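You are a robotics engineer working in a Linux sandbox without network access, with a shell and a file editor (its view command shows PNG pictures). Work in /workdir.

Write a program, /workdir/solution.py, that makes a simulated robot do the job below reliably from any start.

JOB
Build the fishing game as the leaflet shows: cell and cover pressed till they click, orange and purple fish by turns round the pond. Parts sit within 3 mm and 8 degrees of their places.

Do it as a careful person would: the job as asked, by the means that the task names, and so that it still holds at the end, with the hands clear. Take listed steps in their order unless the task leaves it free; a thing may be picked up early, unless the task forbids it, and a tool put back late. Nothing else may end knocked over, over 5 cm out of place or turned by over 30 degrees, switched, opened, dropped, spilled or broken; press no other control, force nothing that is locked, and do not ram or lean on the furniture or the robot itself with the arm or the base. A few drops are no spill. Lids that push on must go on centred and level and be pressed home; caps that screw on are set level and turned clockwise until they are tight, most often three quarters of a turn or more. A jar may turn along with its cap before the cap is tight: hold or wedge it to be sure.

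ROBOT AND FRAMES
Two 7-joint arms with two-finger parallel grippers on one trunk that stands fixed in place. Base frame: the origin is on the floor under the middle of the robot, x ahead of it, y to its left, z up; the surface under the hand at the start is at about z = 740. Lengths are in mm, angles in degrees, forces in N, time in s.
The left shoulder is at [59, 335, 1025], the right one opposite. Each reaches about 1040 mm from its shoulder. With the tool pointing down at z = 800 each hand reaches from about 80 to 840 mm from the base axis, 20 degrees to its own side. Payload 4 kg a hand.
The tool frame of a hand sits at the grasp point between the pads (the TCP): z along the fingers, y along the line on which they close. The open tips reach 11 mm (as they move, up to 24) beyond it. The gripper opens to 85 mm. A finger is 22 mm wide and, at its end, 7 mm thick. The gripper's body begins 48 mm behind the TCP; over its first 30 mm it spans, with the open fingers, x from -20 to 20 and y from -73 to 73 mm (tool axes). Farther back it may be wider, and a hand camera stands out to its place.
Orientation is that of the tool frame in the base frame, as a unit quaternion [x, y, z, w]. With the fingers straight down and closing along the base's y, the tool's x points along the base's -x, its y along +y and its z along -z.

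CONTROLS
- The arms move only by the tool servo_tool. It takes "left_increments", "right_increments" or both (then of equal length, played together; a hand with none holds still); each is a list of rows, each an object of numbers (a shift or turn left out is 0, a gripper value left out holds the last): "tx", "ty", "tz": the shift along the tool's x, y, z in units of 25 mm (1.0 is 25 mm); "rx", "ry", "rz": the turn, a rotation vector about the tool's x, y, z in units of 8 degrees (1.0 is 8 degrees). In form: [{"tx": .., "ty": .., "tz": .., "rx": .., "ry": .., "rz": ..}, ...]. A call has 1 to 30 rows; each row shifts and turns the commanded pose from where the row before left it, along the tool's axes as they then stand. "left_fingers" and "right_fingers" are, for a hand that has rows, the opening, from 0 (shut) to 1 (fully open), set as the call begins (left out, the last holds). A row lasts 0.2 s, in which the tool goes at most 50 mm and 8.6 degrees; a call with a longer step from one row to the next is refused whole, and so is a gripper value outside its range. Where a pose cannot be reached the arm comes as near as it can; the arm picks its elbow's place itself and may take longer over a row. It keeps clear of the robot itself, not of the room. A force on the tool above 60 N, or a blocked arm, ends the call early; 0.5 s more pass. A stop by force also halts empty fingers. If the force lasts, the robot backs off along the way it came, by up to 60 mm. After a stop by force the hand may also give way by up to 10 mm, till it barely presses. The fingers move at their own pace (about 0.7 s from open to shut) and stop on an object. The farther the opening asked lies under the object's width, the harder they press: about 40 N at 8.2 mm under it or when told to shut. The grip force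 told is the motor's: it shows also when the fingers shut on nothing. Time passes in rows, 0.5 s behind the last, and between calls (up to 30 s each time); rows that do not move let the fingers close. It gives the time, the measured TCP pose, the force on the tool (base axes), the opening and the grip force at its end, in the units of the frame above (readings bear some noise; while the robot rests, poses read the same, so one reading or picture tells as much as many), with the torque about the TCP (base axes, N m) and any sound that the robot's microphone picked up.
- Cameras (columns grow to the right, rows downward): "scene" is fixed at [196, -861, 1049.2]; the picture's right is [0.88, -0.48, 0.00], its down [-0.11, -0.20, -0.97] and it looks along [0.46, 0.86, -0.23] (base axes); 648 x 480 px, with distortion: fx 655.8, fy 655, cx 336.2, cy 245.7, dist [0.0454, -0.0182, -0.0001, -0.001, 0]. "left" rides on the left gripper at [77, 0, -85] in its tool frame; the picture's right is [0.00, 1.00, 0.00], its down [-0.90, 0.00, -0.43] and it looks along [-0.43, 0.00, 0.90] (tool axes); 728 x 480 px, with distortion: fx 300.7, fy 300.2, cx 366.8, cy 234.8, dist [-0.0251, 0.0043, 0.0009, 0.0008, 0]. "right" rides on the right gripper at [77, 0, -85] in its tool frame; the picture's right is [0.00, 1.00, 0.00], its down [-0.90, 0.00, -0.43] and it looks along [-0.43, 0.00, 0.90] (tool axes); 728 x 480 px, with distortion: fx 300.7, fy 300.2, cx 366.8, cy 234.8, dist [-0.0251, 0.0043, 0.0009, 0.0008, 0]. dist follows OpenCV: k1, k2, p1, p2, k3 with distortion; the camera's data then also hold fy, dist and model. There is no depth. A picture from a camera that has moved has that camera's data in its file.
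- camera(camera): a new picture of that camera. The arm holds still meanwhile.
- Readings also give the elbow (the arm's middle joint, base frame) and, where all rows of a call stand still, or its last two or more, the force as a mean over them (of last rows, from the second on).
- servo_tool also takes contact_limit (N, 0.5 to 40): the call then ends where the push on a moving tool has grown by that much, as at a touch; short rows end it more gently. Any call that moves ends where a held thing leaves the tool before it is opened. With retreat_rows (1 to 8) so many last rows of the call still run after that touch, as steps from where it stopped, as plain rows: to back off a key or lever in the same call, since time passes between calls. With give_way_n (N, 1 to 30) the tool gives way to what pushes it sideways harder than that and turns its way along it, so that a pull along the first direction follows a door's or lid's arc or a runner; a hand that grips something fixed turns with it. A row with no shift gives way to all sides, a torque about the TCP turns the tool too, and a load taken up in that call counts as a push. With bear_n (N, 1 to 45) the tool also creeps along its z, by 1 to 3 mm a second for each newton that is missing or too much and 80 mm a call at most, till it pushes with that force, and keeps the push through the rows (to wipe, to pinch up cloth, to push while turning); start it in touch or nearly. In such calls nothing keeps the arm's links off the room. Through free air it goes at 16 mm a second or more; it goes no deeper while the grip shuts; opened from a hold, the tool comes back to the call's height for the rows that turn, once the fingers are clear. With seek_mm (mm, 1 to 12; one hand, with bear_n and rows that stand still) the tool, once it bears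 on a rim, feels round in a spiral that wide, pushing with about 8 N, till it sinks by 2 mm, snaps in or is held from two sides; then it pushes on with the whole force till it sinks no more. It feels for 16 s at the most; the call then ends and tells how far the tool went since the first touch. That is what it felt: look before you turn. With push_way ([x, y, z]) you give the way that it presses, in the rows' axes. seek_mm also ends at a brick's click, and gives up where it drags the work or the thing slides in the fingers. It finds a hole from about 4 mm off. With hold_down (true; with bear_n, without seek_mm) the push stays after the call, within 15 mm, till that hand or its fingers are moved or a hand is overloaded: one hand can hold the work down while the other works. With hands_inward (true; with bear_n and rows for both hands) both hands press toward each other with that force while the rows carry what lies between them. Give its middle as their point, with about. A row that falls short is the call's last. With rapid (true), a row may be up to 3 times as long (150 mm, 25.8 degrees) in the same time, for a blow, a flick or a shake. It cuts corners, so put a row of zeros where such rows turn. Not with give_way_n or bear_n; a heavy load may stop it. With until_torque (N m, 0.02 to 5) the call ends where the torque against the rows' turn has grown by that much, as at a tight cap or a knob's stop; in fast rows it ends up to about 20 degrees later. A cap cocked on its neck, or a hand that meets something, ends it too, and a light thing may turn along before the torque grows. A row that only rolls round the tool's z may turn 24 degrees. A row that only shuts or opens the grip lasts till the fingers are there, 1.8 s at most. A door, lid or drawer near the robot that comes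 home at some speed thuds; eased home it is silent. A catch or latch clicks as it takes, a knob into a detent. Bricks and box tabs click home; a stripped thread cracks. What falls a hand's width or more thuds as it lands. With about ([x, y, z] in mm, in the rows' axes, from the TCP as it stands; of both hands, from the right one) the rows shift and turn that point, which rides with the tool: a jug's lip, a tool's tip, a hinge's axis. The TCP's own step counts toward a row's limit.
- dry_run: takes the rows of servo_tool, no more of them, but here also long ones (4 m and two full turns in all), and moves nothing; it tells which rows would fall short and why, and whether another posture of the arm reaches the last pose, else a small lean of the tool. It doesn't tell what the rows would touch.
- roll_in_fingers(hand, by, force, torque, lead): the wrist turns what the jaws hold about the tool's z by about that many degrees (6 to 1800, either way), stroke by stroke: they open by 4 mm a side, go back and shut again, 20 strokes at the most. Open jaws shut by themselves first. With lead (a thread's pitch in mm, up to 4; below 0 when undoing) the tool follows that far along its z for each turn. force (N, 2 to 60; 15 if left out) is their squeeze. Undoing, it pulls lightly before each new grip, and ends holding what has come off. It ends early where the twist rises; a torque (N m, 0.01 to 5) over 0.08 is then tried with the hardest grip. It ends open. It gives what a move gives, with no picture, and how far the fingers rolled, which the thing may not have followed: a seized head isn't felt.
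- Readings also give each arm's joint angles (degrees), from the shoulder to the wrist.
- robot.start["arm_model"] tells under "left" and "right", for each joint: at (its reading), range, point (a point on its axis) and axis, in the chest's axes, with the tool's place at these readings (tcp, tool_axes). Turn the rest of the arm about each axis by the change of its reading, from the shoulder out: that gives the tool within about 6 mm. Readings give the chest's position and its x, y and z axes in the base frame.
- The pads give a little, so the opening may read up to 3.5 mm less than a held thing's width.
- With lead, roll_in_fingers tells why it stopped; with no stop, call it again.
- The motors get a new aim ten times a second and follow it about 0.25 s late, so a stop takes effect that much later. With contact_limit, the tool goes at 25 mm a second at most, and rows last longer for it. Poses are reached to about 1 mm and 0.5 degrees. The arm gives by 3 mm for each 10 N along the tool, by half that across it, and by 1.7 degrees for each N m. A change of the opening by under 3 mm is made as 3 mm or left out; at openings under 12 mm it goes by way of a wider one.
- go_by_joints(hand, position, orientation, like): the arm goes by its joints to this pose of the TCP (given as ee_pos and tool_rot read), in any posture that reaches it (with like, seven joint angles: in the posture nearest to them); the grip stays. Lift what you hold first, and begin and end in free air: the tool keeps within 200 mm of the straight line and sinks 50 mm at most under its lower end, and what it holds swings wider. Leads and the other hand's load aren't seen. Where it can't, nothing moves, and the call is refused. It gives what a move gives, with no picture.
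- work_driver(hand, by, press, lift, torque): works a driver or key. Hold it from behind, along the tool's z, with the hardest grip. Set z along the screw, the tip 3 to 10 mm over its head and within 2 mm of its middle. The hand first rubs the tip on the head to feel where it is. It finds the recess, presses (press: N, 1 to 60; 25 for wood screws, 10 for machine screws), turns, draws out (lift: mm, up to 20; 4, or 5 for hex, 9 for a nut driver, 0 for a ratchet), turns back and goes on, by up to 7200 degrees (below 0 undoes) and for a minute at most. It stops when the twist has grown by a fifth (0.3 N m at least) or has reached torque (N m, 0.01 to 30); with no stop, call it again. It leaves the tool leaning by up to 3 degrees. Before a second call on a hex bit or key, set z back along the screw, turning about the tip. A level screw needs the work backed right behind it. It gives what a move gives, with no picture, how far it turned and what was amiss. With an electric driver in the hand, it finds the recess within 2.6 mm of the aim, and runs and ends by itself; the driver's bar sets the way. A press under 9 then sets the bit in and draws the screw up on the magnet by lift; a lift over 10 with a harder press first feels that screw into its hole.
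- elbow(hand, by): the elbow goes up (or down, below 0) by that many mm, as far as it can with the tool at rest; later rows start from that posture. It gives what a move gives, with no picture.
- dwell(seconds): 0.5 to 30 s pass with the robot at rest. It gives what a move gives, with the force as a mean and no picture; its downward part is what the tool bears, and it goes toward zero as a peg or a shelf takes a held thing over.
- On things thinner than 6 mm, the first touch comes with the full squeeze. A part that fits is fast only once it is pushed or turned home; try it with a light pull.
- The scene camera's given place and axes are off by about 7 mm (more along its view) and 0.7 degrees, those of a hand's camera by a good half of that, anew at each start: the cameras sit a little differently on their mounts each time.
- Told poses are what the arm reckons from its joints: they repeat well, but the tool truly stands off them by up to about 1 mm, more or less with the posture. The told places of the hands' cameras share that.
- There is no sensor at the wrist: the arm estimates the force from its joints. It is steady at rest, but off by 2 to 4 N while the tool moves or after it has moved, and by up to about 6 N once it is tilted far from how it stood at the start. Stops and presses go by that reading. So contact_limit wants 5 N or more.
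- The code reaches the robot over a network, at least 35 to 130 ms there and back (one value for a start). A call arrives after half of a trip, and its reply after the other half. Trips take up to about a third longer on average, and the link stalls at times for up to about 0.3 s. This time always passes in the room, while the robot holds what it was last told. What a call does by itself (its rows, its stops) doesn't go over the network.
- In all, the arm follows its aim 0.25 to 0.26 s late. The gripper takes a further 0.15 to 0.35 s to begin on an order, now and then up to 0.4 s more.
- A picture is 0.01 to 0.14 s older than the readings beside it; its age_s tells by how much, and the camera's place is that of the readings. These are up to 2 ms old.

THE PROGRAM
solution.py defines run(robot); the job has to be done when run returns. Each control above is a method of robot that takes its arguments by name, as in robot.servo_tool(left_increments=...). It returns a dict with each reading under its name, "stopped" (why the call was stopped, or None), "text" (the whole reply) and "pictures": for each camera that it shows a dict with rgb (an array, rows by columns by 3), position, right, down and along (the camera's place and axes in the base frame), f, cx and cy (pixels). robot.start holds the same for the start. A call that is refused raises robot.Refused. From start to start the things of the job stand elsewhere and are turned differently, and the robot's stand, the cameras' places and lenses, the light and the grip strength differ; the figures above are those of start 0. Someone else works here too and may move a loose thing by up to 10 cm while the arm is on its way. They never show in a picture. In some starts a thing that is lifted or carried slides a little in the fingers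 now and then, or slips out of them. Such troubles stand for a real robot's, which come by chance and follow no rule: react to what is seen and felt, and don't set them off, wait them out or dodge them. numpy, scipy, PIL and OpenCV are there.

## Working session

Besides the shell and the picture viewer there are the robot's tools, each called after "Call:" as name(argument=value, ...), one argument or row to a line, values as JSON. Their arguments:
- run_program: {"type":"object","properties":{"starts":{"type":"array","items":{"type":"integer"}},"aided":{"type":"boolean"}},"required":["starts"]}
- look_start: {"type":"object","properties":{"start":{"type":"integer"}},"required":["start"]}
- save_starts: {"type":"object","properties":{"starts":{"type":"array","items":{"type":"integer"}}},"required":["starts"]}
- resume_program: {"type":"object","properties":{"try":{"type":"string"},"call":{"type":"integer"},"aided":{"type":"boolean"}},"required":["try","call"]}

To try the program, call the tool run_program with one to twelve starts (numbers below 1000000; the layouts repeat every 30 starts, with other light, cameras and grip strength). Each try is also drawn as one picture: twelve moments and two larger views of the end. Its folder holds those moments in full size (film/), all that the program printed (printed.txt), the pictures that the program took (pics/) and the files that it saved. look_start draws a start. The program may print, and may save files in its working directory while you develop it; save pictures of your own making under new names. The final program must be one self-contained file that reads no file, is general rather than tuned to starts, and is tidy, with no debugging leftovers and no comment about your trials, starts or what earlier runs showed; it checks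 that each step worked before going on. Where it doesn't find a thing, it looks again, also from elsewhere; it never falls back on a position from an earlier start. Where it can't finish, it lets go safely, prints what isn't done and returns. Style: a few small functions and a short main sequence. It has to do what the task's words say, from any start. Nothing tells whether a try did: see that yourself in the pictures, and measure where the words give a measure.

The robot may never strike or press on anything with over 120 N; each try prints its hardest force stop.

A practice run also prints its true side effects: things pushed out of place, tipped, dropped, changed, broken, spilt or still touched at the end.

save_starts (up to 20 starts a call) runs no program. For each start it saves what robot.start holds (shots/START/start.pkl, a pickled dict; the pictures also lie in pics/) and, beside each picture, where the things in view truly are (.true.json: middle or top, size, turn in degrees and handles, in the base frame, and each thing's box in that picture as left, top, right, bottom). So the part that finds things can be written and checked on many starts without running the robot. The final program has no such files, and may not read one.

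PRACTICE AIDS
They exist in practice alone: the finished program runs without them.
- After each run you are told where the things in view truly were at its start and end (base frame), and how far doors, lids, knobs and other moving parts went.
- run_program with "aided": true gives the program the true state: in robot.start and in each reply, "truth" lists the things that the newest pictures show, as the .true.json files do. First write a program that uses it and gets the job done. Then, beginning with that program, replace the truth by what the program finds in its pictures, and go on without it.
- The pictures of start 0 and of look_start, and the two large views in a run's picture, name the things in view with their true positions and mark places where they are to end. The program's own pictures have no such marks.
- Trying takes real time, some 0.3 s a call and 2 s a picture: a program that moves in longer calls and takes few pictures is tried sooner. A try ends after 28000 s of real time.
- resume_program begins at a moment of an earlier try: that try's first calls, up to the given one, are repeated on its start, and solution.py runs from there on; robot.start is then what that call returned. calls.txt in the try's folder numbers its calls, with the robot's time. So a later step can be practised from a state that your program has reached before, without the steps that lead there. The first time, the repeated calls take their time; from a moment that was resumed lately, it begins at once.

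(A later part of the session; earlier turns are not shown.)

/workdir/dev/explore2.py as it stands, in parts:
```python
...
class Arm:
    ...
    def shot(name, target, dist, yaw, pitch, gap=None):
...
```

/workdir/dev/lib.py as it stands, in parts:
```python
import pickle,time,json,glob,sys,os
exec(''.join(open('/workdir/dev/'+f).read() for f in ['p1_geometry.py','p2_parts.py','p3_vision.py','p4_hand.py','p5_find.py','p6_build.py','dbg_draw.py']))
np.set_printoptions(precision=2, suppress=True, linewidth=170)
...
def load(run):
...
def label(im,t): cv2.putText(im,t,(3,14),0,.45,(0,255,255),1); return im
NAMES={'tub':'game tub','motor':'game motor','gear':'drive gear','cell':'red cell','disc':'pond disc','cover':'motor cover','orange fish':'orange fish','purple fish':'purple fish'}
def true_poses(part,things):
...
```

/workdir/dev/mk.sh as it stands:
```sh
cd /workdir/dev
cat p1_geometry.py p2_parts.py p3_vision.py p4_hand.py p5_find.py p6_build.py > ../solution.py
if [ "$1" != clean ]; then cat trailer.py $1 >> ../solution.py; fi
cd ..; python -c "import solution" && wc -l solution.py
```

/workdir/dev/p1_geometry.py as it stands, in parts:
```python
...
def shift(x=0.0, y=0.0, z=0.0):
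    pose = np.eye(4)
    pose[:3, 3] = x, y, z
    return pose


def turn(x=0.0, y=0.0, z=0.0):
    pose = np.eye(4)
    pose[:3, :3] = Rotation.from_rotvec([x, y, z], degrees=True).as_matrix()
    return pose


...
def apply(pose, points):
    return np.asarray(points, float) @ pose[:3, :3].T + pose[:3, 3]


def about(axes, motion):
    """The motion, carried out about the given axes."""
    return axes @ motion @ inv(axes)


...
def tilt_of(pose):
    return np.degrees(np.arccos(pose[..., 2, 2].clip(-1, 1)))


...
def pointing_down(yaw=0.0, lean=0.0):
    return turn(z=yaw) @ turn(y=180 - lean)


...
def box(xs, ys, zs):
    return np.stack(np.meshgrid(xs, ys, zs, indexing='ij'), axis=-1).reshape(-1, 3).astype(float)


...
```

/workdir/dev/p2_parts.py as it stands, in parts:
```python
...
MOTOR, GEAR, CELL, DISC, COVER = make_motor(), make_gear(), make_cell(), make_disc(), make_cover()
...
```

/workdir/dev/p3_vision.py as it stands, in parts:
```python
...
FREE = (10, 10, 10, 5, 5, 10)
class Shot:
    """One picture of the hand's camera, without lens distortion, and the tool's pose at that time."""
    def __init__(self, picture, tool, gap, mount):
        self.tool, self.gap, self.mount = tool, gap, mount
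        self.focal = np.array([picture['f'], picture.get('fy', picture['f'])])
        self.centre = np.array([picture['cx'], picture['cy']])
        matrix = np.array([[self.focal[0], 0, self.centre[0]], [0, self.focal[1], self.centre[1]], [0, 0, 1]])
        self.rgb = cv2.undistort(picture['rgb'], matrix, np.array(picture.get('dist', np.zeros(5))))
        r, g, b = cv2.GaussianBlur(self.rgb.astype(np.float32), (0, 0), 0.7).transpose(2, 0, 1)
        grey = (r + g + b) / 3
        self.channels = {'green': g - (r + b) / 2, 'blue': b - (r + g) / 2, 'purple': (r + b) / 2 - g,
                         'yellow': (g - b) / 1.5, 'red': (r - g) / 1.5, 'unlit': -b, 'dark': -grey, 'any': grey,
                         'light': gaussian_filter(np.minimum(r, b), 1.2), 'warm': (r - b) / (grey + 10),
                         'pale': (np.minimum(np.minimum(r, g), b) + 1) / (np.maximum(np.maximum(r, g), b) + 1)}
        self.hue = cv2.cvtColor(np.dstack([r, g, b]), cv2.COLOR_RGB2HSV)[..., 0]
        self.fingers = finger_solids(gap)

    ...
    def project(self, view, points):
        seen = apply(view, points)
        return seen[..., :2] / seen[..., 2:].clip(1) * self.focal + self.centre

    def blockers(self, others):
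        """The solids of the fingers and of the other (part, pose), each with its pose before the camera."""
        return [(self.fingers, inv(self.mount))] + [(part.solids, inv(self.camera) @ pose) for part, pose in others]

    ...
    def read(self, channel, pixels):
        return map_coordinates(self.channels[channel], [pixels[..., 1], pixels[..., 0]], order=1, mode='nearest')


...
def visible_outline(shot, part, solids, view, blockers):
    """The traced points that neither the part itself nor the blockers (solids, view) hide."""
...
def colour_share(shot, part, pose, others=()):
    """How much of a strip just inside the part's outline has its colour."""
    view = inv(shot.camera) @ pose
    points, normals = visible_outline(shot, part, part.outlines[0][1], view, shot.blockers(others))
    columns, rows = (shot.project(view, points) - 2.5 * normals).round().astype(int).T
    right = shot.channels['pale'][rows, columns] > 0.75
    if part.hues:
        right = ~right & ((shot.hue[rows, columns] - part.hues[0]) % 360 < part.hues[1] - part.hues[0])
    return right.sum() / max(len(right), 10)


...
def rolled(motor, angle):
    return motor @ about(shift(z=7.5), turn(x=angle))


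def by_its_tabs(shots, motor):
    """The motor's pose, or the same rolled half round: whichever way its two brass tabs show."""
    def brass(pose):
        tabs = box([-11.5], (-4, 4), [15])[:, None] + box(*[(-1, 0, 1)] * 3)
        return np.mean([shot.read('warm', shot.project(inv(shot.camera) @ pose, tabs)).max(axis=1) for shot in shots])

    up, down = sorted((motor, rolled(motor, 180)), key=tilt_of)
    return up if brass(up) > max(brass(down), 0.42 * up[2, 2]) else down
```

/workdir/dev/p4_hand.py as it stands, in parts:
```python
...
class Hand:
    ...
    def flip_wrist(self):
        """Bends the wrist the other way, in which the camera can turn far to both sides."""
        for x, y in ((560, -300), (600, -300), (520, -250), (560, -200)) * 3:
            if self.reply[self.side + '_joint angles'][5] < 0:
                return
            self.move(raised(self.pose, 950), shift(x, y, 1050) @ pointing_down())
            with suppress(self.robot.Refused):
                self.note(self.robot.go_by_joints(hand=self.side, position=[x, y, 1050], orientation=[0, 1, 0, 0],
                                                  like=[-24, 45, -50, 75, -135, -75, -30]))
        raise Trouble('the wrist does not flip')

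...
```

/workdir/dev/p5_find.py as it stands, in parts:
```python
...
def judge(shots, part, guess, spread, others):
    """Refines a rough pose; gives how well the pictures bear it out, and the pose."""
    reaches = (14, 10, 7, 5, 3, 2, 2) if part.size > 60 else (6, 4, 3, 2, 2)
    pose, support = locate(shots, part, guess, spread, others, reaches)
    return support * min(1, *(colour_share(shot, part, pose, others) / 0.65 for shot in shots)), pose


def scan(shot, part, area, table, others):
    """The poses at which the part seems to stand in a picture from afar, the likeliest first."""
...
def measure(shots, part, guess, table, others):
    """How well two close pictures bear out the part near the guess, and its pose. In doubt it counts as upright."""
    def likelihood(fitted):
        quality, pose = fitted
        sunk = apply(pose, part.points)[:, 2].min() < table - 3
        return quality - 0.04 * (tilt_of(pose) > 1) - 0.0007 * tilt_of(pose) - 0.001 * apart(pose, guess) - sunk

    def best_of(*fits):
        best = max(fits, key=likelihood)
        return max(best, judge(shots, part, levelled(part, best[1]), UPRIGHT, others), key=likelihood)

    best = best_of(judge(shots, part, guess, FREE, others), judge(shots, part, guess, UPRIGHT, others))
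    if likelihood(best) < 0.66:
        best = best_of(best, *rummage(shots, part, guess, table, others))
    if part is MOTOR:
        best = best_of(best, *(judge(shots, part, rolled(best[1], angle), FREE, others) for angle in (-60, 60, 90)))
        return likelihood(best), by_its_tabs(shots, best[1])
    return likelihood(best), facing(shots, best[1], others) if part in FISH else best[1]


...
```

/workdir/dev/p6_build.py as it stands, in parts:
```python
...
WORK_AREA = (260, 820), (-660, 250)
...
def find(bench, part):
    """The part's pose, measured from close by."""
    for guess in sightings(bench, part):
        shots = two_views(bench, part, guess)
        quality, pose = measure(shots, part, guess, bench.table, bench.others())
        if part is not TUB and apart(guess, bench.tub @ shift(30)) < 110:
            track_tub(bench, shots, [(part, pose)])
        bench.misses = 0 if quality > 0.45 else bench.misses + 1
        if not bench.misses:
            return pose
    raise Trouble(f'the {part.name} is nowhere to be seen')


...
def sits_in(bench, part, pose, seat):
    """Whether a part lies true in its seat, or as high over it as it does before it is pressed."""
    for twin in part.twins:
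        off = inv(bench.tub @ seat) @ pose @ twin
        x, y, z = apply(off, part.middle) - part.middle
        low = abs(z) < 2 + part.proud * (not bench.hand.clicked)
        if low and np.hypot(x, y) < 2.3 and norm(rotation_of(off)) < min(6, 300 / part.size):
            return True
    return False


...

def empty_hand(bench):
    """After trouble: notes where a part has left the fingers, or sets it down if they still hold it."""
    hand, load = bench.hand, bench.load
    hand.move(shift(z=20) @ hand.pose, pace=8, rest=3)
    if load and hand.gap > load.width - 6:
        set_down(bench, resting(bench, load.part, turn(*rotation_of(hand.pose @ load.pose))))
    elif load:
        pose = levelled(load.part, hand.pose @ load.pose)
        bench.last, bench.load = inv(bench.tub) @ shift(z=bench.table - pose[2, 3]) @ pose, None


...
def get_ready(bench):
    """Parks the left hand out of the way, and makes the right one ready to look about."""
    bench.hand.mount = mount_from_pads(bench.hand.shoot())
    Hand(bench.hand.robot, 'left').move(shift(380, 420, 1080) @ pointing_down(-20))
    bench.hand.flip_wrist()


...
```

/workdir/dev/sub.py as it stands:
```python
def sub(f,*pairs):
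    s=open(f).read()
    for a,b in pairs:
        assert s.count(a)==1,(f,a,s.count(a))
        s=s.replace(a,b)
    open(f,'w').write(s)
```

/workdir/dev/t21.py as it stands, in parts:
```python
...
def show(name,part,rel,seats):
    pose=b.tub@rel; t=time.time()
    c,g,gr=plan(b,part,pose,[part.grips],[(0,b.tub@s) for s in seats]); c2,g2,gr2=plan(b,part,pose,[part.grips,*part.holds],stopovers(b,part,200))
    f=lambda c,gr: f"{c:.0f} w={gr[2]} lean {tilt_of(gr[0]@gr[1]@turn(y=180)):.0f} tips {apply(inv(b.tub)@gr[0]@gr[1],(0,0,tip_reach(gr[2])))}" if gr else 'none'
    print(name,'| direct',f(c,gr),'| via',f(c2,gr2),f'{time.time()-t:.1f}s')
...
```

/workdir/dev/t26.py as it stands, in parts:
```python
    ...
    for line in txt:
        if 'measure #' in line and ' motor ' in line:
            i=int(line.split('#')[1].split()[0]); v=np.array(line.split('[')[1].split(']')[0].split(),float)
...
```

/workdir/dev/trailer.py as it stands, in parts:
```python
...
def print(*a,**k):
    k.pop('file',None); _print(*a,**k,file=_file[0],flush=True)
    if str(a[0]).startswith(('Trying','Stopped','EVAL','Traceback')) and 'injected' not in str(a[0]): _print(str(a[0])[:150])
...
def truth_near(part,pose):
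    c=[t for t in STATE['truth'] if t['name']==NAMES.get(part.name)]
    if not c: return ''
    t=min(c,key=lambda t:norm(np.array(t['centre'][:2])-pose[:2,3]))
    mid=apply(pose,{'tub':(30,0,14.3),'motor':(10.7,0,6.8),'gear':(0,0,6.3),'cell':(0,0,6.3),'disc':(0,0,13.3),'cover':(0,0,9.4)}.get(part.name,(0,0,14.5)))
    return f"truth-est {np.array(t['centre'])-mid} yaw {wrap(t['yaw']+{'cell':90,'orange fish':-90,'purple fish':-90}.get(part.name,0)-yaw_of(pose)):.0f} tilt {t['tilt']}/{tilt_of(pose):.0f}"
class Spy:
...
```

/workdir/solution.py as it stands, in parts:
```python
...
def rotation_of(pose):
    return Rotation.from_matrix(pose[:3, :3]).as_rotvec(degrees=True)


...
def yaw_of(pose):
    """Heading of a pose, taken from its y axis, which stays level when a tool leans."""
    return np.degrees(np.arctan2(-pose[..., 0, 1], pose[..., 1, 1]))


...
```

View /workdir/v/a.png

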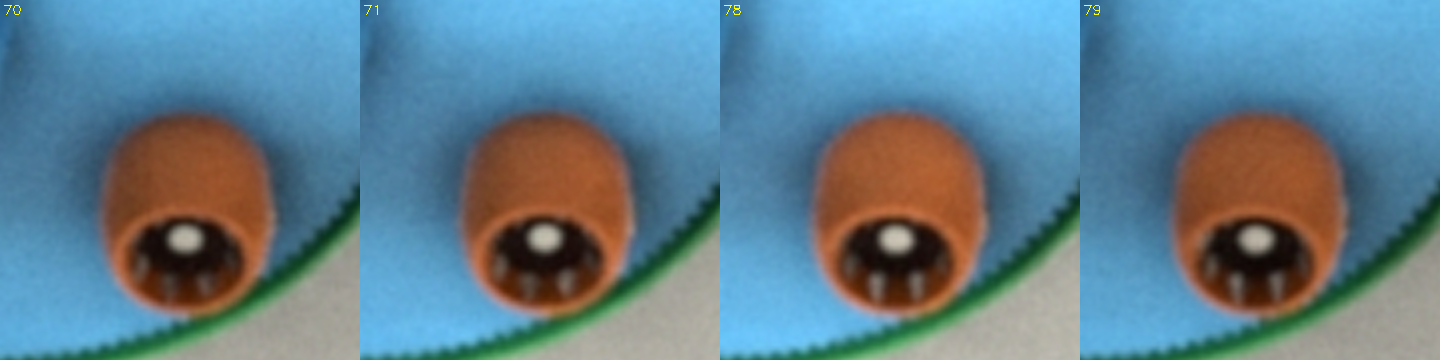

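```bash
cd /workdir/dev; cat > t33.py <<'E'
from lib import *
R={}
for f in sorted(glob.glob('/workdir/runs/02[01]*/log.pkl')+glob.glob('/workdir/runs/01[45]*/log.pkl')):
    run=f.split('/')[3]; L=load(run+'/../'+run)
    for line in open(f.replace('.pkl','.txt')):
        for part in (MOTOR,GEAR):
            if 'measure #' in line and f' {part.name} ' in line and 'tilt 0/' in line:
                i=int(line.split('#')[1].split()[0]); v=np.array(line.split('[')[1].split(']')[0].split(),float)
                err=np.array(line.split('[')[2].split(']')[0].split(),float)
                if norm(err)>3 or int(line.split('tilt 0/')[1].split()[0])>3: continue
                pose=shift(*v[:3])@turn(z=v[3]); sh=[]
                for s in (L[i-1][1],L[i][1]):
                    view=inv(s.camera)@pose; pts,n=visible_outline(s,part,part.outlines[0][1],view,s.blockers([]))
                    c,r=(s.project(view,pts)-2.5*n).round().astype(int).T; p=s.channels['pale'][r,c]
                    sh.append([(p>t).mean() for t in (.75,.68,.62,.55)])
                R.setdefault((part.name,v[2]>744),[]).append(np.r_[np.min(sh,axis=0),float(line.split('q=')[1][:4])])
for k,a in R.items(): a=np.array(a); print(k,len(a),'min',a.min(0),'p20',np.percentile(a,20,axis=0),'med',np.median(a,axis=0))
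E
python t33.py
```

```text
('motor', np.False_) 40 min [0.87 0.97 0.97 1.   0.53] p20 [0.99 1.   1.   1.   0.82] med [1.   1.   1.   1.   0.86]
('motor', np.True_) 31 min [0.1  0.1  0.1  0.12 0.57] p20 [0.6  0.62 0.67 0.77 0.72] med [0.61 0.65 0.7  0.89 0.76]
('gear', np.False_) 35 min [nan nan nan nan 0.6] p20 [ nan  nan  nan  nan 0.64] med [ nan  nan  nan  nan 0.68]
('gear', np.True_) 29 min [ nan  nan  nan  nan 0.61] p20 [ nan  nan  nan  nan 0.63] med [ nan  nan  nan  nan 0.67]/workdir/dev/t33.py:15: RuntimeWarning: Mean of empty slice.
  sh.append([(p>t).mean() for t in (.75,.68,.62,.55)])
numpy/_core/_methods.py:144: RuntimeWarning: invalid value encountered in scalar divide
  ret = ret.dtype.type(ret / rcount)
```

```bash
cd /workdir/dev; cat > t34.py <<'E'
from lib import *
R={}
for f in sorted(glob.glob('/workdir/runs/02[01]*/log.pkl')+glob.glob('/workdir/runs/01[45]*/log.pkl')):
    run=f.split('/')[3]; L=load(run+'/../'+run); lines=open(f.replace('.pkl','.txt')).read().splitlines()
    for k,line in enumerate(lines):
        for part in (MOTOR,GEAR):
            if line.startswith('== '+part.name) and 'scan #' in lines[k+1]:
                e=L[int(lines[k+1].split('#')[1].split()[0])]; t=[t for t in e[2] if t['name']==NAMES[part.name]]
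                r=scan(e[1],part,WORK_AREA,e[4][2,3],[(MOTOR,e[4]@MOTOR.seat)] if part is GEAR else [])
                good=[q for q,p in r if t and norm(apply(p,part.middle)[:2]-t[0]['centre'][:2])<15]
                R.setdefault(part.name,[]).append((max(good,default=0),max([q for q,p in r if q not in good],default=0)))
for k,a in R.items(): a=np.array(a); print(k,len(a),'true',np.sort(a[:,0])[:6],'false',np.sort(a[:,1])[-6:])
E
python t34.py; python - <<'E'
from sub import sub
sub('p3_vision.py',
("""    right = shot.channels['pale'][rows, columns] > 0.75
    if part.hues:
        right = ~right & ((shot.hue[rows, columns] - part.hues[0]) % 360 < part.hues[1] - part.hues[0])
""","""    pale, hue = shot.channels['pale'][rows, columns], shot.hue[rows, columns]
    right = (pale < 0.75) & ((hue - part.hues[0]) % 360 < part.hues[1] - part.hues[0]) if part.hues else pale > 0.55
"""),
('''def by_its_tabs(shots, motor):
    """The motor's pose, or the same rolled half round: whichever way its two brass tabs show."""
    def brass(pose):
        tabs = box([-11.5], (-4, 4), [15])[:, None] + box(*[(-1, 0, 1)] * 3)
        return np.mean([shot.read('warm', shot.project(inv(shot.camera) @ pose, tabs)).max(axis=1) for shot in shots])

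    up, down = sorted((motor, rolled(motor, 180)), key=tilt_of)
    return up if brass(up) > max(brass(down), 0.42 * up[2, 2]) else down
''','''def brass(shots, motor):
    """How clearly the motor's two brass tabs show where they belong, on top of its cap: over 1 if they do."""
    tabs = box([-11.5], (-4, 4), [15])[:, None] + box(*[(-1, 0, 1)] * 3)
    return np.mean([shot.read('brass', shot.project(inv(shot.camera) @ motor, tabs)).max(axis=1) for shot in shots])
'''),
("'warm': (r - b) / (grey + 10),","'brass': 2.4 * (r - b) / (grey + 10),"))
sub('p5_find.py',
("""    if part is MOTOR:
        best = best_of(best, *(judge(shots, part, rolled(best[1], angle), FREE, others) for angle in (-60, 60, 90)))
        return likelihood(best), by_its_tabs(shots, best[1])
""","""    if part is MOTOR and brass(shots, best[1]) < 1:     # it has rolled, and but for the tabs two ways look alike
        best = best_of(best, *(judge(shots, part, rolled(best[1], angle), FREE, others) for angle in (-60, 60, 90)))
        ways = best[1], rolled(best[1], 180)
        return likelihood(best), max(ways, key=lambda way: brass(shots, way) - 0.5 * way[2, 2])
"""))
sub('p6_build.py',
("""                empty_hand(bench)
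                bench.hand.flip_wrist()
            trouble = None
""","""                empty_hand(bench)
            trouble = None
            bench.hand.flip_wrist()
"""))
E
python t34.py
cat > t27.py <<'E'
from lib import *
def mk(e):
    p=dict(e[1]); p['rgb']=cv2.imdecode(p['rgb'],1) if p['rgb'].ndim<3 else p['rgb']; return Shot(p,e[2],e[3],e[4])
ok=[]
for f in sorted(glob.glob('/workdir/runs/0[12]*/log.pkl')):
    run=f.split('/')[3]
    if run<'014': continue
    L=load(run+'/../'+run)
    for line in open(f.replace('.pkl','.txt')):
        if 'measure #' in line and ' motor ' in line:
            i=int(line.split('#')[1].split()[0]); v=np.array(line.split('[')[1].split(']')[0].split(),float); e=L[i]
            t=[t for t in e[2] if t['name']=='game motor']
            if not t: continue
            t=t[0]; pose=shift(*t['centre'])@turn(z=t['yaw'])@shift(-10.7,0.5,-7.5); shots=[L[i-1][1],e[1]]
            if norm(v[:2]-t['centre'][:2])>30: continue
            q,p=measure(shots,MOTOR,pose,e[4][2,3],[])
            if t['tilt']<3 and tilt_of(p)<4: ok.append((q,brass(shots,p)))
            else: print(run,i,f"q {q:.2f} tilt {t['tilt']}/{tilt_of(p):.0f} brass {brass(shots,p):.2f} other {brass(shots,rolled(p,180)):.2f}")
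ok=np.array(ok); print(len(ok),np.sort(ok[:,0])[:6],np.sort(ok[:,1])[:6],np.median(ok,axis=0))
E
python t27.py
```

```text
motor 31 true [0.   0.6  0.64 0.64 0.68 0.69] false [0.35 0.35 0.36 0.38 0.43 0.43]
gear 31 true [0.   0.   0.59 0.6  0.65 0.66] false [0.31 0.31 0.33 0.35 0.35 0.42]
motor 31 true [0.   0.6  0.64 0.64 0.68 0.69] false [0.34 0.35 0.35 0.43 0.43 0.5 ]
gear 31 true [0.   0.   0.59 0.6  0.65 0.66] false [0.35 0.35 0.35 0.38 0.4  0.42]
016_start13 13 q 0.74 tilt 13/13 brass 1.90 other 0.58
017_start13 13 q 0.81 tilt 17/16 brass 2.02 other 1.09
018_start11 13 q 0.86 tilt 180/180 brass 0.58 other 0.08
018_start11 17 q 0.76 tilt 180/180 brass 0.11 other 0.05
018_start2 13 q 0.69 tilt 114/112 brass 0.78 other 0.24
018_start2 26 q 0.77 tilt 98/97 brass 0.75 other 0.13
018_start2 39 q 0.87 tilt 180/180 brass 0.62 other 0.10
018_start2 43 q 0.79 tilt 180/180 brass 0.18 other 0.09
019_start11 13 q 0.88 tilt 180/179 brass 0.57 other 0.08
019_start11 18 q 0.80 tilt 131/132 brass 0.04 other 0.12
019_start11 22 q 0.63 tilt 98/97 brass 0.28 other 0.09
020_start14 13 q 0.86 tilt 180/180 brass 0.51 other 0.23
020_start14 18 q 0.81 tilt 131/131 brass 0.19 other 0.29
020_start14 22 q 0.70 tilt 98/180 brass 0.32 other 0.25
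108 [0.6  0.72 0.73 0.73 0.73 0.74] [1.41 1.43 1.48 1.51 1.51 1.58] [0.82 1.82]
```

```bash
cd /workdir/dev; sed -i 's/brass(shots, way) - 0.5 \* way/brass(shots, way) - 0.25 * way/' p5_find.py; cat > t35.py <<'E'
from lib import *
for f in sorted(glob.glob('/workdir/runs/0[012]*/log.pkl')):
    run=f.split('/')[3]
    if not os.path.exists(f.replace('.pkl','.txt')): continue
    L=None
    for line in open(f.replace('.pkl','.txt')):
      for part in (MOTOR,GEAR):
        if 'measure #' in line and f' {part.name} ' in line and 'q=' in line:
            L=L or load(run+'/../'+run)
            i=int(line.split('#')[1].split()[0]); v=np.array(line.split('[')[1].split(']')[0].split(),float); e=L[i]
            t=[t for t in e[2] if t['name']==NAMES[part.name]]
            if t and norm(v[:2]-t[0]['centre'][:2])<45: continue
            q,p=measure([L[i-1][1],e[1]],part,shift(v[0],v[1],e[4][2,3])@turn(z=v[3]),e[4][2,3],[(MOTOR,e[4]@MOTOR.seat)] if part is GEAR else [])
            print(run,i,part.name,line.split('q=')[1][:4],f'{q:.2f}',p[:3,3].round(),t and t[0]['centre'])
E
python t35.py
```

```text
013_start14 18 motor 0.44 0.27 [ 832. -105.  800.] [573.0, -178.0, 754.0]
015_start21 10 motor 0.20 0.09 [ 536. -395.  747.] [461.0, -197.0, 748.0]
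016_start5 23 gear 0.09 0.06 [ 639. -139.  778.] [612.0, -285.0, 747.0]
017_start11 51 gear 0.33 0.29 [ 519. -175.  755.] [414.0, -374.0, 748.0]
017_start12 13 motor -0.0 0.06 [ 605. -219.  794.] [577.0, -287.0, 748.0]
017_start5 23 gear 0.08 0.02 [ 636. -182.  772.] [613.0, -284.0, 747.0]
017_start9 13 motor -0.0 -0.00 [ 571. -209.  754.] [572.0, -259.0, 748.0]
017_start9 26 gear 0.08 0.11 [ 640. -196.  750.] [457.0, -257.0, 747.0]
018_start11 23 gear -0.0 0.00 [ 570. -243.  741.] [587.0, -306.0, 747.0]
018_start6 13 motor 0.09 0.02 [ 600. -178.  757.] [628.0, -323.0, 748.0]
020_start1 10 motor 0.82 0.84 [ 454. -253.  740.] [465.0, -251.0, 748.0]
020_start1 17 motor 0.73 0.59 [ 494. -239.  755.] [500.0, -237.0, 748.0]
020_start1 24 gear 0.70 0.14 [ 544. -186.  739.] [516.0, -330.0, 747.0]
020_start10 13 motor 0.05 0.18 [ 606. -248.  755.] [500.0, -237.0, 748.0]
020_start10 26 gear 0.06 0.10 [ 655. -187.  754.] [548.0, -270.0, 748.0]
020_start14 36 gear 0.06 0.01 [ 633. -172.  739.] [445.0, -319.0, 747.0]
020_start3 13 motor -0.0 -0.00 [ 566. -188.  755.] [571.0, -264.0, 748.0]
020_start4 13 motor -0.0 0.14 [ 541. -231.  827.] [464.0, -234.0, 748.0]
020_start4 86 gear 0.04 0.14 [723. 121. 747.] [603.0, -179.0, 751.0]
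020_start4 88 gear 0.08 0.09 [583.  -9. 748.] [603.0, -179.0, 751.0]
020_start4 90 gear -0.0 -0.00 [688. -87. 740.] [603.0, -179.0, 751.0]
020_start4 92 gear 0.09 0.08 [722. 179. 739.] [603.0, -179.0, 751.0]
020_start4 94 gear 0.07 0.10 [759.  77. 740.] [603.0, -179.0, 751.0]
020_start4 96 gear 0.10 0.11 [759. 138. 740.] [603.0, -179.0, 751.0]
020_start4 108 gear 0.09 0.14 [755. 122. 742.] [603.0, -179.0, 751.0]
020_start4 119 gear -0.0 -0.00 [ 385. -103.  743.] [593.0, -170.0, 751.0]
021_start379 17 gear -0.0 -0.00 [ 459. -200.  741.] [526.0, -273.0, 747.0]
```

```bash
cd /workdir/dev; python - <<'E'
from sub import sub
sub('p6_build.py',
('''    """Parks the left hand out of the way, and makes the right one ready to look about."""''','''    """Takes a first measure of the right camera's mount, and parks the left hand out of the way."""'''),
("""pointing_down(-20))
    bench.hand.flip_wrist()
""","""pointing_down(-20))
"""))
sub('p4_hand.py',
('''"""Bends the wrist the other way, in which the camera can turn far to both sides."""''','''"""Makes sure that the wrist is bent the way in which the camera can turn far to both sides."""'''))
E
rm -rf ../runs/*/pics; sh mk.sh; awk 'length>120' p*.py
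```

```text
1232 solution.py
```

Call:
run_program(
  starts=[100,348,472,503,534,565],
  aided=true,
)

```text
start 100: the program ran to its end; ended at 721 s after 407 calls; force stops 0; side effects: none; picture: runs/022_start100/film.png
truly, at the start (base frame, mm): game tub middle [598.0, -141.0, 755.0], turned -83.0 degrees; game motor middle [465.0, -251.0, 748.0], turned 10.0 degrees; drive gear middle [516.0, -330.0, 747.0], turned -65.0 degrees; pond disc middle [522.0, 68.0, 754.0], turned -66.0 degrees; orange fish middle [730.0, 140.0, 759.0], turned -140.0 degrees; purple fish middle [730.0, 8.0, 759.0], turned -115.0 degrees; orange fish middle [730.0, 96.0, 759.0], turned -90.0 degrees; purple fish middle [730.0, -36.0, 759.0], turned -65.0 degrees; orange fish middle [730.0, 52.0, 759.0], turned -40.0 degrees; purple fish middle [730.0, -80.0, 759.0], turned -15.0 degrees; red cell middle [570.0, -436.0, 747.0], turned -105.0 degrees; motor cover middle [672.0, -329.0, 750.0], turned -75.0 degrees; black lever middle [575.0, 289.0, 763.0], turned -90.0 degrees; white plunger middle [575.0, 340.0, 757.0], turned 90.0 degrees; labelled cover middle [675.0, 315.0, 754.0], turned -90.0 degrees; fishing game leaflet middle [882.0, -233.0, 873.0], turned -90.0 degrees
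truly, at the end (base frame, mm): game tub middle [598.0, -141.0, 755.0], turned -82.0 degrees; game motor middle [594.0, -208.0, 754.0], turned 8.0 degrees; drive gear middle [605.0, -190.0, 759.0], turned -66.0 degrees; pond disc middle [594.0, -112.0, 766.0], turned -83.0 degrees; orange fish middle [554.0, -94.0, 761.0], turned -113.0 degrees; purple fish middle [589.0, -68.0, 761.0], turned -174.0 degrees; orange fish middle [600.0, -156.0, 761.0], turned 6.0 degrees; purple fish middle [560.0, -139.0, 761.0], turned -52.0 degrees; orange fish middle [629.0, -85.0, 761.0], turned 128.0 degrees; purple fish middle [635.0, -129.0, 761.0], turned 68.0 degrees; motor cover middle [608.0, -212.0, 760.0], turned -82.0 degrees; fishing game leaflet middle [882.0, -233.0, 873.0], turned -90.0 degrees; white plunger middle [575.0, 340.0, 757.0], turned 90.0 degrees; black lever middle [575.0, 289.0, 763.0], turned -90.0 degrees; open housing middle [615.0, 480.0, 754.0], turned -90.0 degrees; labelled cover middle [675.0, 315.0, 754.0], turned -90.0 degrees
EVAL ok mot 1.2/0/0 gea 0.5/0/0 cel 1.1/-1/0 dis 0.7/-1/0 cov 1.1/0/0 ora 1.3/-1/0 pur 1.3/-2/0 ora 1.1/-2/0 pur 1.0/0/0 ora 0.9/0/0 pur 1.3/0/0

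start 348: the program ran to its end; ended at 661 s after 356 calls; force stops 0; side effects: none; picture: runs/022_start348/film.png
truly, at the start (base frame, mm): game tub middle [591.0, -125.0, 755.0], turned -105.0 degrees; game motor middle [629.0, -305.0, 748.0], turned 9.0 degrees; drive gear middle [524.0, -323.0, 747.0], turned -80.0 degrees; pond disc middle [580.0, 110.0, 754.0], turned -90.0 degrees; orange fish middle [730.0, 140.0, 759.0], turned -140.0 degrees; purple fish middle [730.0, 8.0, 759.0], turned -115.0 degrees; orange fish middle [730.0, 96.0, 759.0], turned -90.0 degrees; purple fish middle [730.0, -36.0, 759.0], turned -65.0 degrees; orange fish middle [730.0, 52.0, 759.0], turned -40.0 degrees; purple fish middle [730.0, -80.0, 759.0], turned -15.0 degrees; red cell middle [661.0, -433.0, 747.0], turned -94.0 degrees; motor cover middle [653.0, -372.0, 750.0], turned -95.0 degrees; black lever middle [575.0, 289.0, 763.0], turned -90.0 degrees; white plunger middle [575.0, 340.0, 757.0], turned 90.0 degrees; labelled cover middle [675.0, 315.0, 754.0], turned -90.0 degrees
truly, at the end (base frame, mm): game tub middle [591.0, -125.0, 755.0], turned -104.0 degrees; game motor middle [562.0, -185.0, 754.0], turned -14.0 degrees; drive gear middle [579.0, -173.0, 759.0], turned -117.0 degrees; pond disc middle [598.0, -97.0, 766.0], turned -104.0 degrees; orange fish middle [567.0, -66.0, 761.0], turned -132.0 degrees; purple fish middle [556.0, -109.0, 761.0], turned -74.0 degrees; orange fish middle [588.0, -140.0, 761.0], turned -13.0 degrees; purple fish middle [630.0, -127.0, 761.0], turned 46.0 degrees; orange fish middle [641.0, -84.0, 761.0], turned 106.0 degrees; purple fish middle [610.0, -54.0, 761.0], turned 167.0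 degrees; red cell middle [571.0, -211.0, 754.0], turned -105.0 degrees; motor cover middle [573.0, -194.0, 760.0], turned -104.0 degrees; fishing game leaflet middle [899.0, -104.0, 873.0], turned -89.0 degrees; white plunger middle [575.0, 340.0, 757.0], turned 90.0 degrees; black lever middle [575.0, 289.0, 763.0], turned -90.0 degrees; open housing middle [615.0, 480.0, 754.0], turned -90.0 degrees
Trying again: the gear is no longer where it was.
EVAL ok mot 0.7/0/0 gea 0.5/0/0 cel 1.4/-1/0 dis 1.1/0/0 cov 1.0/0/0 ora 0.8/2/0 pur 1.0/0/0 ora 1.5/1/0 pur 0.6/0/0 ora 0.5/0/0 pur 1.4/1/0

start 472: the program ran to its end; ended at 623 s after 338 calls; force stops 0; side effects: none; picture: runs/022_start472/film.png
truly, at the start (base frame, mm): game tub middle [613.0, -112.0, 755.0], turned -93.0 degrees; game motor middle [586.0, -277.0, 748.0], turned 1.0 degrees; drive gear middle [445.0, -279.0, 747.0], turned -108.0 degrees; pond disc middle [608.0, 111.0, 754.0], turned -83.0 degrees; orange fish middle [730.0, 140.0, 759.0], turned -140.0 degrees; purple fish middle [730.0, 8.0, 759.0], turned -115.0 degrees; orange fish middle [730.0, 96.0, 759.0], turned -90.0 degrees; purple fish middle [730.0, -36.0, 759.0], turned -65.0 degrees; orange fish middle [730.0, 52.0, 759.0], turned -40.0 degrees; purple fish middle [730.0, -80.0, 759.0], turned -15.0 degrees; red cell middle [617.0, -438.0, 747.0], turned -117.0 degrees; motor cover middle [693.0, -292.0, 750.0], turned -65.0 degrees; black lever middle [575.0, 289.0, 763.0], turned -90.0 degrees; white plunger middle [575.0, 340.0, 757.0], turned 90.0 degrees; fishing game leaflet middle [891.0, -138.0, 873.0], turned -98.0 degrees; labelled cover middle [675.0, 315.0, 754.0], turned -90.0 degrees
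truly, at the end (base frame, mm): game tub middle [613.0, -113.0, 755.0], turned -93.0 degrees; game motor middle [596.0, -177.0, 754.0], turned -4.0 degrees; drive gear middle [611.0, -162.0, 759.0], turned -129.0 degrees; pond disc middle [615.0, -83.0, 766.0], turned -92.0 degrees; orange fish middle [578.0, -60.0, 761.0], turned -122.0 degrees; purple fish middle [576.0, -103.0, 761.0], turned -65.0 degrees; orange fish middle [613.0, -126.0, 761.0], turned -1.0 degrees; purple fish middle [652.0, -106.0, 761.0], turned 57.0 degrees; orange fish middle [654.0, -62.0, 761.0], turned 119.0 degrees; purple fish middle [616.0, -39.0, 761.0], turned -179.0 degrees; red cell middle [611.0, -200.0, 754.0], turned -93.0 degrees; motor cover middle [610.0, -183.0, 760.0], turned -93.0 degrees; fishing game leaflet middle [891.0, -138.0, 873.0], turned -98.0 degrees; white plunger middle [575.0, 340.0, 757.0], turned 90.0 degrees; black lever middle [575.0, 289.0, 763.0], turned -90.0 degrees; open housing middle [615.0, 480.0, 754.0], turned -90.0 degrees
EVAL ok mot 0.5/-1/0 gea 0.6/0/0 cel 0.6/0/0 dis 0.4/1/0 cov 0.9/0/0 ora 1.0/1/0 pur 0.6/-2/0 ora 1.2/2/0 pur 1.1/0/0 ora 1.1/2/0 pur 0.9/4/0

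start 503: the program ran to its end; ended at 661 s after 357 calls; force stops 0; side effects: none; picture: runs/022_start503/film.png
truly, at the start (base frame, mm): game tub middle [588.0, -112.0, 755.0], turned -84.0 degrees; game motor middle [527.0, -287.0, 748.0], turned -3.0 degrees; drive gear middle [585.0, -361.0, 747.0], turned -95.0 degrees; pond disc middle [547.0, 113.0, 754.0], turned -84.0 degrees; orange fish middle [730.0, 140.0, 759.0], turned -140.0 degrees; purple fish middle [730.0, 8.0, 759.0], turned -115.0 degrees; orange fish middle [730.0, 96.0, 759.0], turned -90.0 degrees; purple fish middle [730.0, -36.0, 759.0], turned -65.0 degrees; orange fish middle [730.0, 52.0, 759.0], turned -40.0 degrees; purple fish middle [730.0, -80.0, 759.0], turned -15.0 degrees; red cell middle [603.0, -432.0, 747.0], turned -77.0 degrees; motor cover middle [668.0, -330.0, 750.0], turned -103.0 degrees; black lever middle [575.0, 289.0, 763.0], turned -90.0 degrees; white plunger middle [575.0, 340.0, 757.0], turned 90.0 degrees; labelled cover middle [675.0, 315.0, 754.0], turned -90.0 degrees; open housing middle [615.0, 480.0, 754.0], turned -90.0 degrees
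truly, at the end (base frame, mm): game tub middle [590.0, -112.0, 755.0], turned -83.0 degrees; drive gear middle [597.0, -161.0, 759.0], turned -94.0 degrees; pond disc middle [587.0, -83.0, 766.0], turned -83.0 degrees; orange fish middle [546.0, -66.0, 761.0], turned -113.0 degrees; purple fish middle [581.0, -38.0, 761.0], turned -175.0 degrees; orange fish middle [622.0, -55.0, 761.0], turned 127.0 degrees; purple fish middle [552.0, -109.0, 761.0], turned -52.0 degrees; orange fish middle [593.0, -126.0, 761.0], turned 8.0 degrees; purple fish middle [628.0, -99.0, 761.0], turned 68.0 degrees; motor cover middle [599.0, -182.0, 760.0], turned -83.0 degrees; fishing game leaflet middle [915.0, -59.0, 873.0], turned -88.0 degrees; white plunger middle [575.0, 340.0, 757.0], turned 90.0 degrees; black lever middle [575.0, 289.0, 763.0], turned -90.0 degrees; open housing middle [615.0, 480.0, 754.0], turned -90.0 degrees
Trying again: stopped in row 7 (right hand): the held thing left the tool; the commanded pose is now the measured one.
EVAL ok mot 1.4/0/0 gea 1.1/0/0 cel 0.4/0/0 dis 1.0/0/0 cov 0.4/0/0 ora 1.0/0/0 pur 0.6/-2/0 ora 0.9/0/0 pur 0.8/1/0 ora 1.3/1/0 pur 1.2/1/0

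start 534: the program ran to its end; ended at 612 s after 346 calls; force stops 0; side effects: none; picture: runs/022_start534/film.png
truly, at the start (base frame, mm): game tub middle [573.0, -121.0, 755.0], turned -105.0 degrees; game motor middle [584.0, -285.0, 748.0], turned -11.0 degrees; drive gear middle [447.0, -228.0, 747.0], turned -54.0 degrees; pond disc middle [626.0, 94.0, 754.0], turned -93.0 degrees; orange fish middle [730.0, 140.0, 759.0], turned -140.0 degrees; purple fish middle [730.0, 8.0, 759.0], turned -115.0 degrees; orange fish middle [730.0, 96.0, 759.0], turned -90.0 degrees; purple fish middle [730.0, -36.0, 759.0], turned -65.0 degrees; orange fish middle [730.0, 52.0, 759.0], turned -40.0 degrees; purple fish middle [730.0, -80.0, 759.0], turned -15.0 degrees; red cell middle [454.0, -295.0, 747.0], turned -122.0 degrees; motor cover middle [647.0, -358.0, 750.0], turned -87.0 degrees; black lever middle [575.0, 289.0, 763.0], turned -90.0 degrees; white plunger middle [575.0, 340.0, 757.0], turned 90.0 degrees; labelled cover middle [675.0, 315.0, 754.0], turned -90.0 degrees
truly, at the end (base frame, mm): game tub middle [574.0, -120.0, 755.0], turned -105.0 degrees; game motor middle [543.0, -180.0, 754.0], turned -15.0 degrees; drive gear middle [561.0, -168.0, 759.0], turned -96.0 degrees; pond disc middle [582.0, -92.0, 766.0], turned -105.0 degrees; orange fish middle [550.0, -60.0, 761.0], turned -135.0 degrees; purple fish middle [539.0, -103.0, 761.0], turned -77.0 degrees; orange fish middle [570.0, -134.0, 761.0], turned -16.0 degrees; purple fish middle [613.0, -122.0, 761.0], turned 44.0 degrees; orange fish middle [625.0, -80.0, 761.0], turned 105.0 degrees; purple fish middle [593.0, -49.0, 761.0], turned 165.0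 degrees; red cell middle [554.0, -205.0, 754.0], turned -105.0 degrees; motor cover middle [556.0, -189.0, 760.0], turned -105.0 degrees; fishing game leaflet middle [893.0, -85.0, 873.0], turned -95.0 degrees; white plunger middle [575.0, 340.0, 757.0], turned 90.0 degrees; black lever middle [575.0, 289.0, 763.0], turned -90.0 degrees; open housing middle [615.0, 480.0, 754.0], turned -90.0 degrees
EVAL ok mot 1.3/0/0 gea 0.7/0/0 cel 0.7/0/0 dis 1.0/0/0 cov 0.9/0/0 ora 0.7/0/0 pur 0.6/-2/0 ora 0.6/-1/0 pur 0.2/-1/0 ora 0.8/0/0 pur 0.5/0/0

start 565: the program ran to its end; ended at 676 s after 359 calls; force stops 0; side effects: none; picture: runs/022_start565/film.png
truly, at the start (base frame, mm): game tub middle [619.0, -129.0, 755.0], turned -87.0 degrees; game motor middle [502.0, -238.0, 748.0], turned 8.0 degrees; drive gear middle [495.0, -349.0, 747.0], turned -116.0 degrees; pond disc middle [573.0, 77.0, 754.0], turned -73.0 degrees; orange fish middle [730.0, 140.0, 759.0], turned -140.0 degrees; purple fish middle [730.0, 8.0, 759.0], turned -115.0 degrees; orange fish middle [730.0, 96.0, 759.0], turned -90.0 degrees; purple fish middle [730.0, -36.0, 759.0], turned -65.0 degrees; orange fish middle [730.0, 52.0, 759.0], turned -40.0 degrees; purple fish middle [730.0, -80.0, 759.0], turned -15.0 degrees; red cell middle [640.0, -404.0, 747.0], turned -120.0 degrees; motor cover middle [707.0, -323.0, 750.0], turned -84.0 degrees; black lever middle [575.0, 289.0, 763.0], turned -90.0 degrees; white plunger middle [575.0, 340.0, 757.0], turned 90.0 degrees; labelled cover middle [675.0, 315.0, 754.0], turned -90.0 degrees; open housing middle [615.0, 480.0, 754.0], turned -90.0 degrees
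truly, at the end (base frame, mm): game tub middle [620.0, -129.0, 755.0], turned -88.0 degrees; game motor middle [609.0, -194.0, 754.0], turned 2.0 degrees; drive gear middle [621.0, -178.0, 759.0], turned -120.0 degrees; pond disc middle [618.0, -100.0, 766.0], turned -87.0 degrees; orange fish middle [655.0, -76.0, 761.0], turned 124.0 degrees; purple fish middle [582.0, -124.0, 761.0], turned -57.0 degrees; orange fish middle [580.0, -80.0, 761.0], turned -113.0 degrees; purple fish middle [658.0, -119.0, 761.0], turned 63.0 degrees; orange fish middle [621.0, -144.0, 761.0], turned 4.0 degrees; purple fish middle [616.0, -55.0, 761.0], turned -175.0 degrees; motor cover middle [622.0, -200.0, 760.0], turned -88.0 degrees; fishing game leaflet middle [905.0, -163.0, 873.0], turned -83.0 degrees; white plunger middle [575.0, 340.0, 757.0], turned 90.0 degrees; black lever middle [575.0, 289.0, 763.0], turned -90.0 degrees; open housing middle [615.0, 480.0, 754.0], turned -90.0 degrees
EVAL ok mot 0.9/0/0 gea 0.7/0/0 cel 0.1/0/0 dis 1.4/1/0 cov 0.6/0/0 ora 1.3/2/0 pur 1.7/1/0 ora 1.6/5/0 pur 0.7/1/0 ora 1.1/2/0 pur 1.4/3/0
```

```bash
cd /workdir/runs; sed -n '/== orange/,$p' 022_start100/log.txt | grep "measure\|Trying\|==" | cut -c1-125 | sed 's/truth-est//; s/ fish//' | head -30; cat 02[12]_*/log.txt | grep "measure.*fish" | grep "tilt 0/" | python -c "
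import sys,numpy as np
R=[]
for l in sys.stdin:
    v=np.array(l.split('[')[1].split(']')[0].split(),float)
    R.append((v[0]>720,int(l.split('yaw')[1].split()[0]),int(l.split('tilt 0/')[1].split()[0])))
R=np.array(R)
for k in (1,0):
    a=R[R[:,0]==k]; print('rack' if k else 'seat',len(a),'yaw',dict(zip(*[x.tolist() for x in np.unique(a[:,1],return_counts=True)])),'tilt',dict(zip(*[x.tolist() for x in np.unique(a[:,2],return_counts=True)])))
"; grep -h EVAL 02[12]_*/log.txt | grep -o "\(ora\|pur\) [0-9.]*/[-0-9]*" | cut -d/ -f2 | sort -n | uniq -c | tr '\n' ';'
```

```text
== orange t=297.4 call 171
    measure #55 orange q=0.72 [729.99 140.42 744.06 129.17]  [ 0.01 -0.42  0.44] yaw 1 tilt 0/0 
    measure #59 orange q=0.82 [552.56 -94.31 746.38 177.19]  [ 0.46 -0.27  0.16] yaw -0 tilt 0/4 
    measure #63 orange q=0.83 [552.4  -94.91 746.41 155.77]  [ 0.5  -0.11  0.13] yaw 1 tilt 0/4 
== orange t=372.5 call 215
    measure #66 orange q=0.74 [730.13  96.5  744.02 179.31]  [-0.13 -0.5   0.48] yaw 1 tilt 0/0 
    measure #70 orange q=0.85 [ 599.65 -157.95  746.08  -79.51]  [-0.17  0.67  0.49] yaw -1 tilt 0/5 
    measure #74 orange q=0.82 [ 599.78 -157.4   746.02  -83.76]  [0.08 0.27 0.53] yaw -0 tilt 0/5 
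== orange t=442.6 call 257
    measure #77 orange q=0.73 [ 730.07   52.36  744.1  -129.29]  [-0.07 -0.36  0.4 ] yaw -1 tilt 0/0 
    measure #81 orange q=0.82 [629.13 -85.56 746.17  36.9 ]  [-0.13 -0.44  0.33] yaw 0 tilt 0/0 
== purple t=494.0 call 283
    measure #84 purple q=0.73 [730.03   8.25 744.25 157.24]  [-0.03 -0.25  0.25] yaw -2 tilt 0/0 
    measure #88 purple q=0.84 [588.98 -67.9  746.17  95.82]  [ 0.02 -0.1   0.33] yaw 0 tilt 0/0 
== purple t=536.9 call 307
    measure #91 purple q=0.78 [ 730.17  -35.6   744.04 -154.85]  [-0.17 -0.4   0.46] yaw -0 tilt 0/0 
    measure #95 purple q=0.86 [ 559.91 -138.28  746.05 -141.94]  [ 0.09 -0.72  0.45] yaw -0 tilt 0/0 
== purple t=580.4 call 331
    measure #101 purple q=0.71 [ 730.09  -79.51  744.2  -106.67]  [-0.09 -0.49  0.3 ] yaw 2 tilt 0/0 
    measure #105 purple q=0.82 [ 637.31 -130.91  746.33  -19.35]  [-1.27  0.22  0.22] yaw 0 tilt 0/5 
== orange t=630.7 call 361
    measure #107 orange q=0.86 [552.91 -92.97 746.23 156.72]  [ 0.31 -0.46  0.31] yaw 0 tilt 0/4 
== orange t=640.8 call 365
    measure #109 orange q=0.82 [ 599.82 -157.56  746.07  -85.26]  [-0.52  0.5   0.48] yaw 0 tilt 0/4 
== orange t=650.2 call 369
    measure #111 orange q=0.79 [628.55 -84.25 746.21  36.24]  [-0.16 -0.92  0.33] yaw 1 tilt 0/4 
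== purple t=661.2 call 373
    measure #113 purple q=0.86 [587.92 -66.89 745.99  94.99]  [ 0.08 -0.4   0.57] yaw 1 tilt 0/5 
== purple t=667.4 call 377
    measure #115 purple q=0.84 [ 560.15 -138.26  746.   -142.37]  [-0.15 -0.74  0.5 ] yaw 0 tilt 0/0 
rack 108 yaw {-3: 1, -2: 9, -1: 21, 0: 36, 1: 23, 2: 17, 3: 1} tilt {0: 98, 2: 2, 3: 6, 4: 2}
seat 229 yaw {-3: 2, -2: 6, -1: 62, 0: 99, 1: 52, 2: 5, 95: 1, 114: 1, 122: 1} tilt {0: 129, 1: 1, 2: 1, 3: 37, 4: 52, 5: 9}
      1 -5;      2 -3;     13 -2;     14 -1;     28 0;     27 1;     16 2;      4 3;      2 4;      1 5;
```

```bash
cd /workdir/dev; python - <<'E'
from sub import sub
sub('p6_build.py',
("""        low = abs(z) < 2 + part.proud * (not bench.hand.clicked)
        if low and np.hypot(x, y) < 2.3 and norm(rotation_of(off)) < min(6, 300 / part.size):
            return True
""","""        near = np.hypot(x, y) < 2.3 and abs(z) < 2 + part.proud * (not bench.hand.clicked)
        if near and abs(yaw_of(off)) < min(4.5, 300 / part.size) and tilt_of(off) < min(6.5, 300 / part.size):
            return True
"""))
E
rm -rf ../runs/*/pics; sh mk.sh clean; cd ..; awk 'length>120' solution.py; python -m pyflakes solution.py 2>&1 | head; grep -n "print(\|open(\|truth\|pickle" solution.py; grep -n "#" solution.py | grep -v "# ------" | cut -c1-150 | sed 's/  */ /g'; cp solution.py dev/final_v1.py
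```

```text
1137 solution.py
python3.13: No module named pyflakes
1088:            print(f'Trying again: {trouble}.')
1132:        print('The game is built.')
1135:        print(f'Stopped: {reason}. Not fitted: {", ".join(missing.elements())}.')
157: solids: list # what it hides from the camera, and where the fingers can't be
158: outlines: list # (picture channel, solids whose joint outline stands out in it)
159: patches: list = None # (channel, middle, radius) of the patches by which it is first spotted
160: hues: tuple = None # range of the hue inside its first outline, unless it is grey or white
161: in_hand: list = None # its outlines between the fingers, if they are others
162: period: float = 360.0 # its outline is the same again after this turn about z
163: topples: int = 40 # by how much it may lie tilted
164: twins: tuple = (np.eye(4),) # turns that make no difference to the game
165: grips: tuple = None # by which it can be seated
166: holds: tuple = () # by which it can only be set down anew
167: spins: tuple = () # turns about z after which it can be laid on its side
168: seat: np.ndarray = None # its pose on what carries it
169: entry: float = 0.0 # height over the seat at which it can first touch
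170: proud: float = 0.0 # height over the seat at which it rests until it is pressed
171: button: np.ndarray = None # pose of the shut fingertips that press it home
271:LEVEL = (20, 20, 0.3, 0.05, 0.05, 20) # how far a fitted pose may spread: three shifts, three turns
356: if channel in COLOURS and reach > 3: # from afar, shading inside the part must not count as an edge
457:REACH = 700 # from the shoulder to the wrist, at ease
458:YAW_RANGE = (-135, 205) # of the tool, with the wrist flipped
705: if part is MOTOR and brass(shots, best[1]) < 1: # it has rolled, and but for the tabs two ways look alike
740:NEAR_SIDE = 765 # farther ahead, where the leaflet stands, only a clear sighting is followed up
742: (600, -300, 70), (620, 0, -40)] # x and y of the spot looked at, and the tool's yaw
748: pose: np.ndarray # in the hand
758: self.spot = None # a bare place on the table
759: self.fitted = [] # (part, its pose on the tub)
761: self.last = None # where the part in work was last, on the tub's axes
762: self.misses = 0 # close looks in a row that have shown nothing
763: self.blocked = [] # the tool's poses in which taking it has failed
789: # A fish that lies on the game comes first, then the farthest, which leaves the arm the least choice.
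1050: if part is DISC: # any of its holes may face the motor: the nearest will do
```

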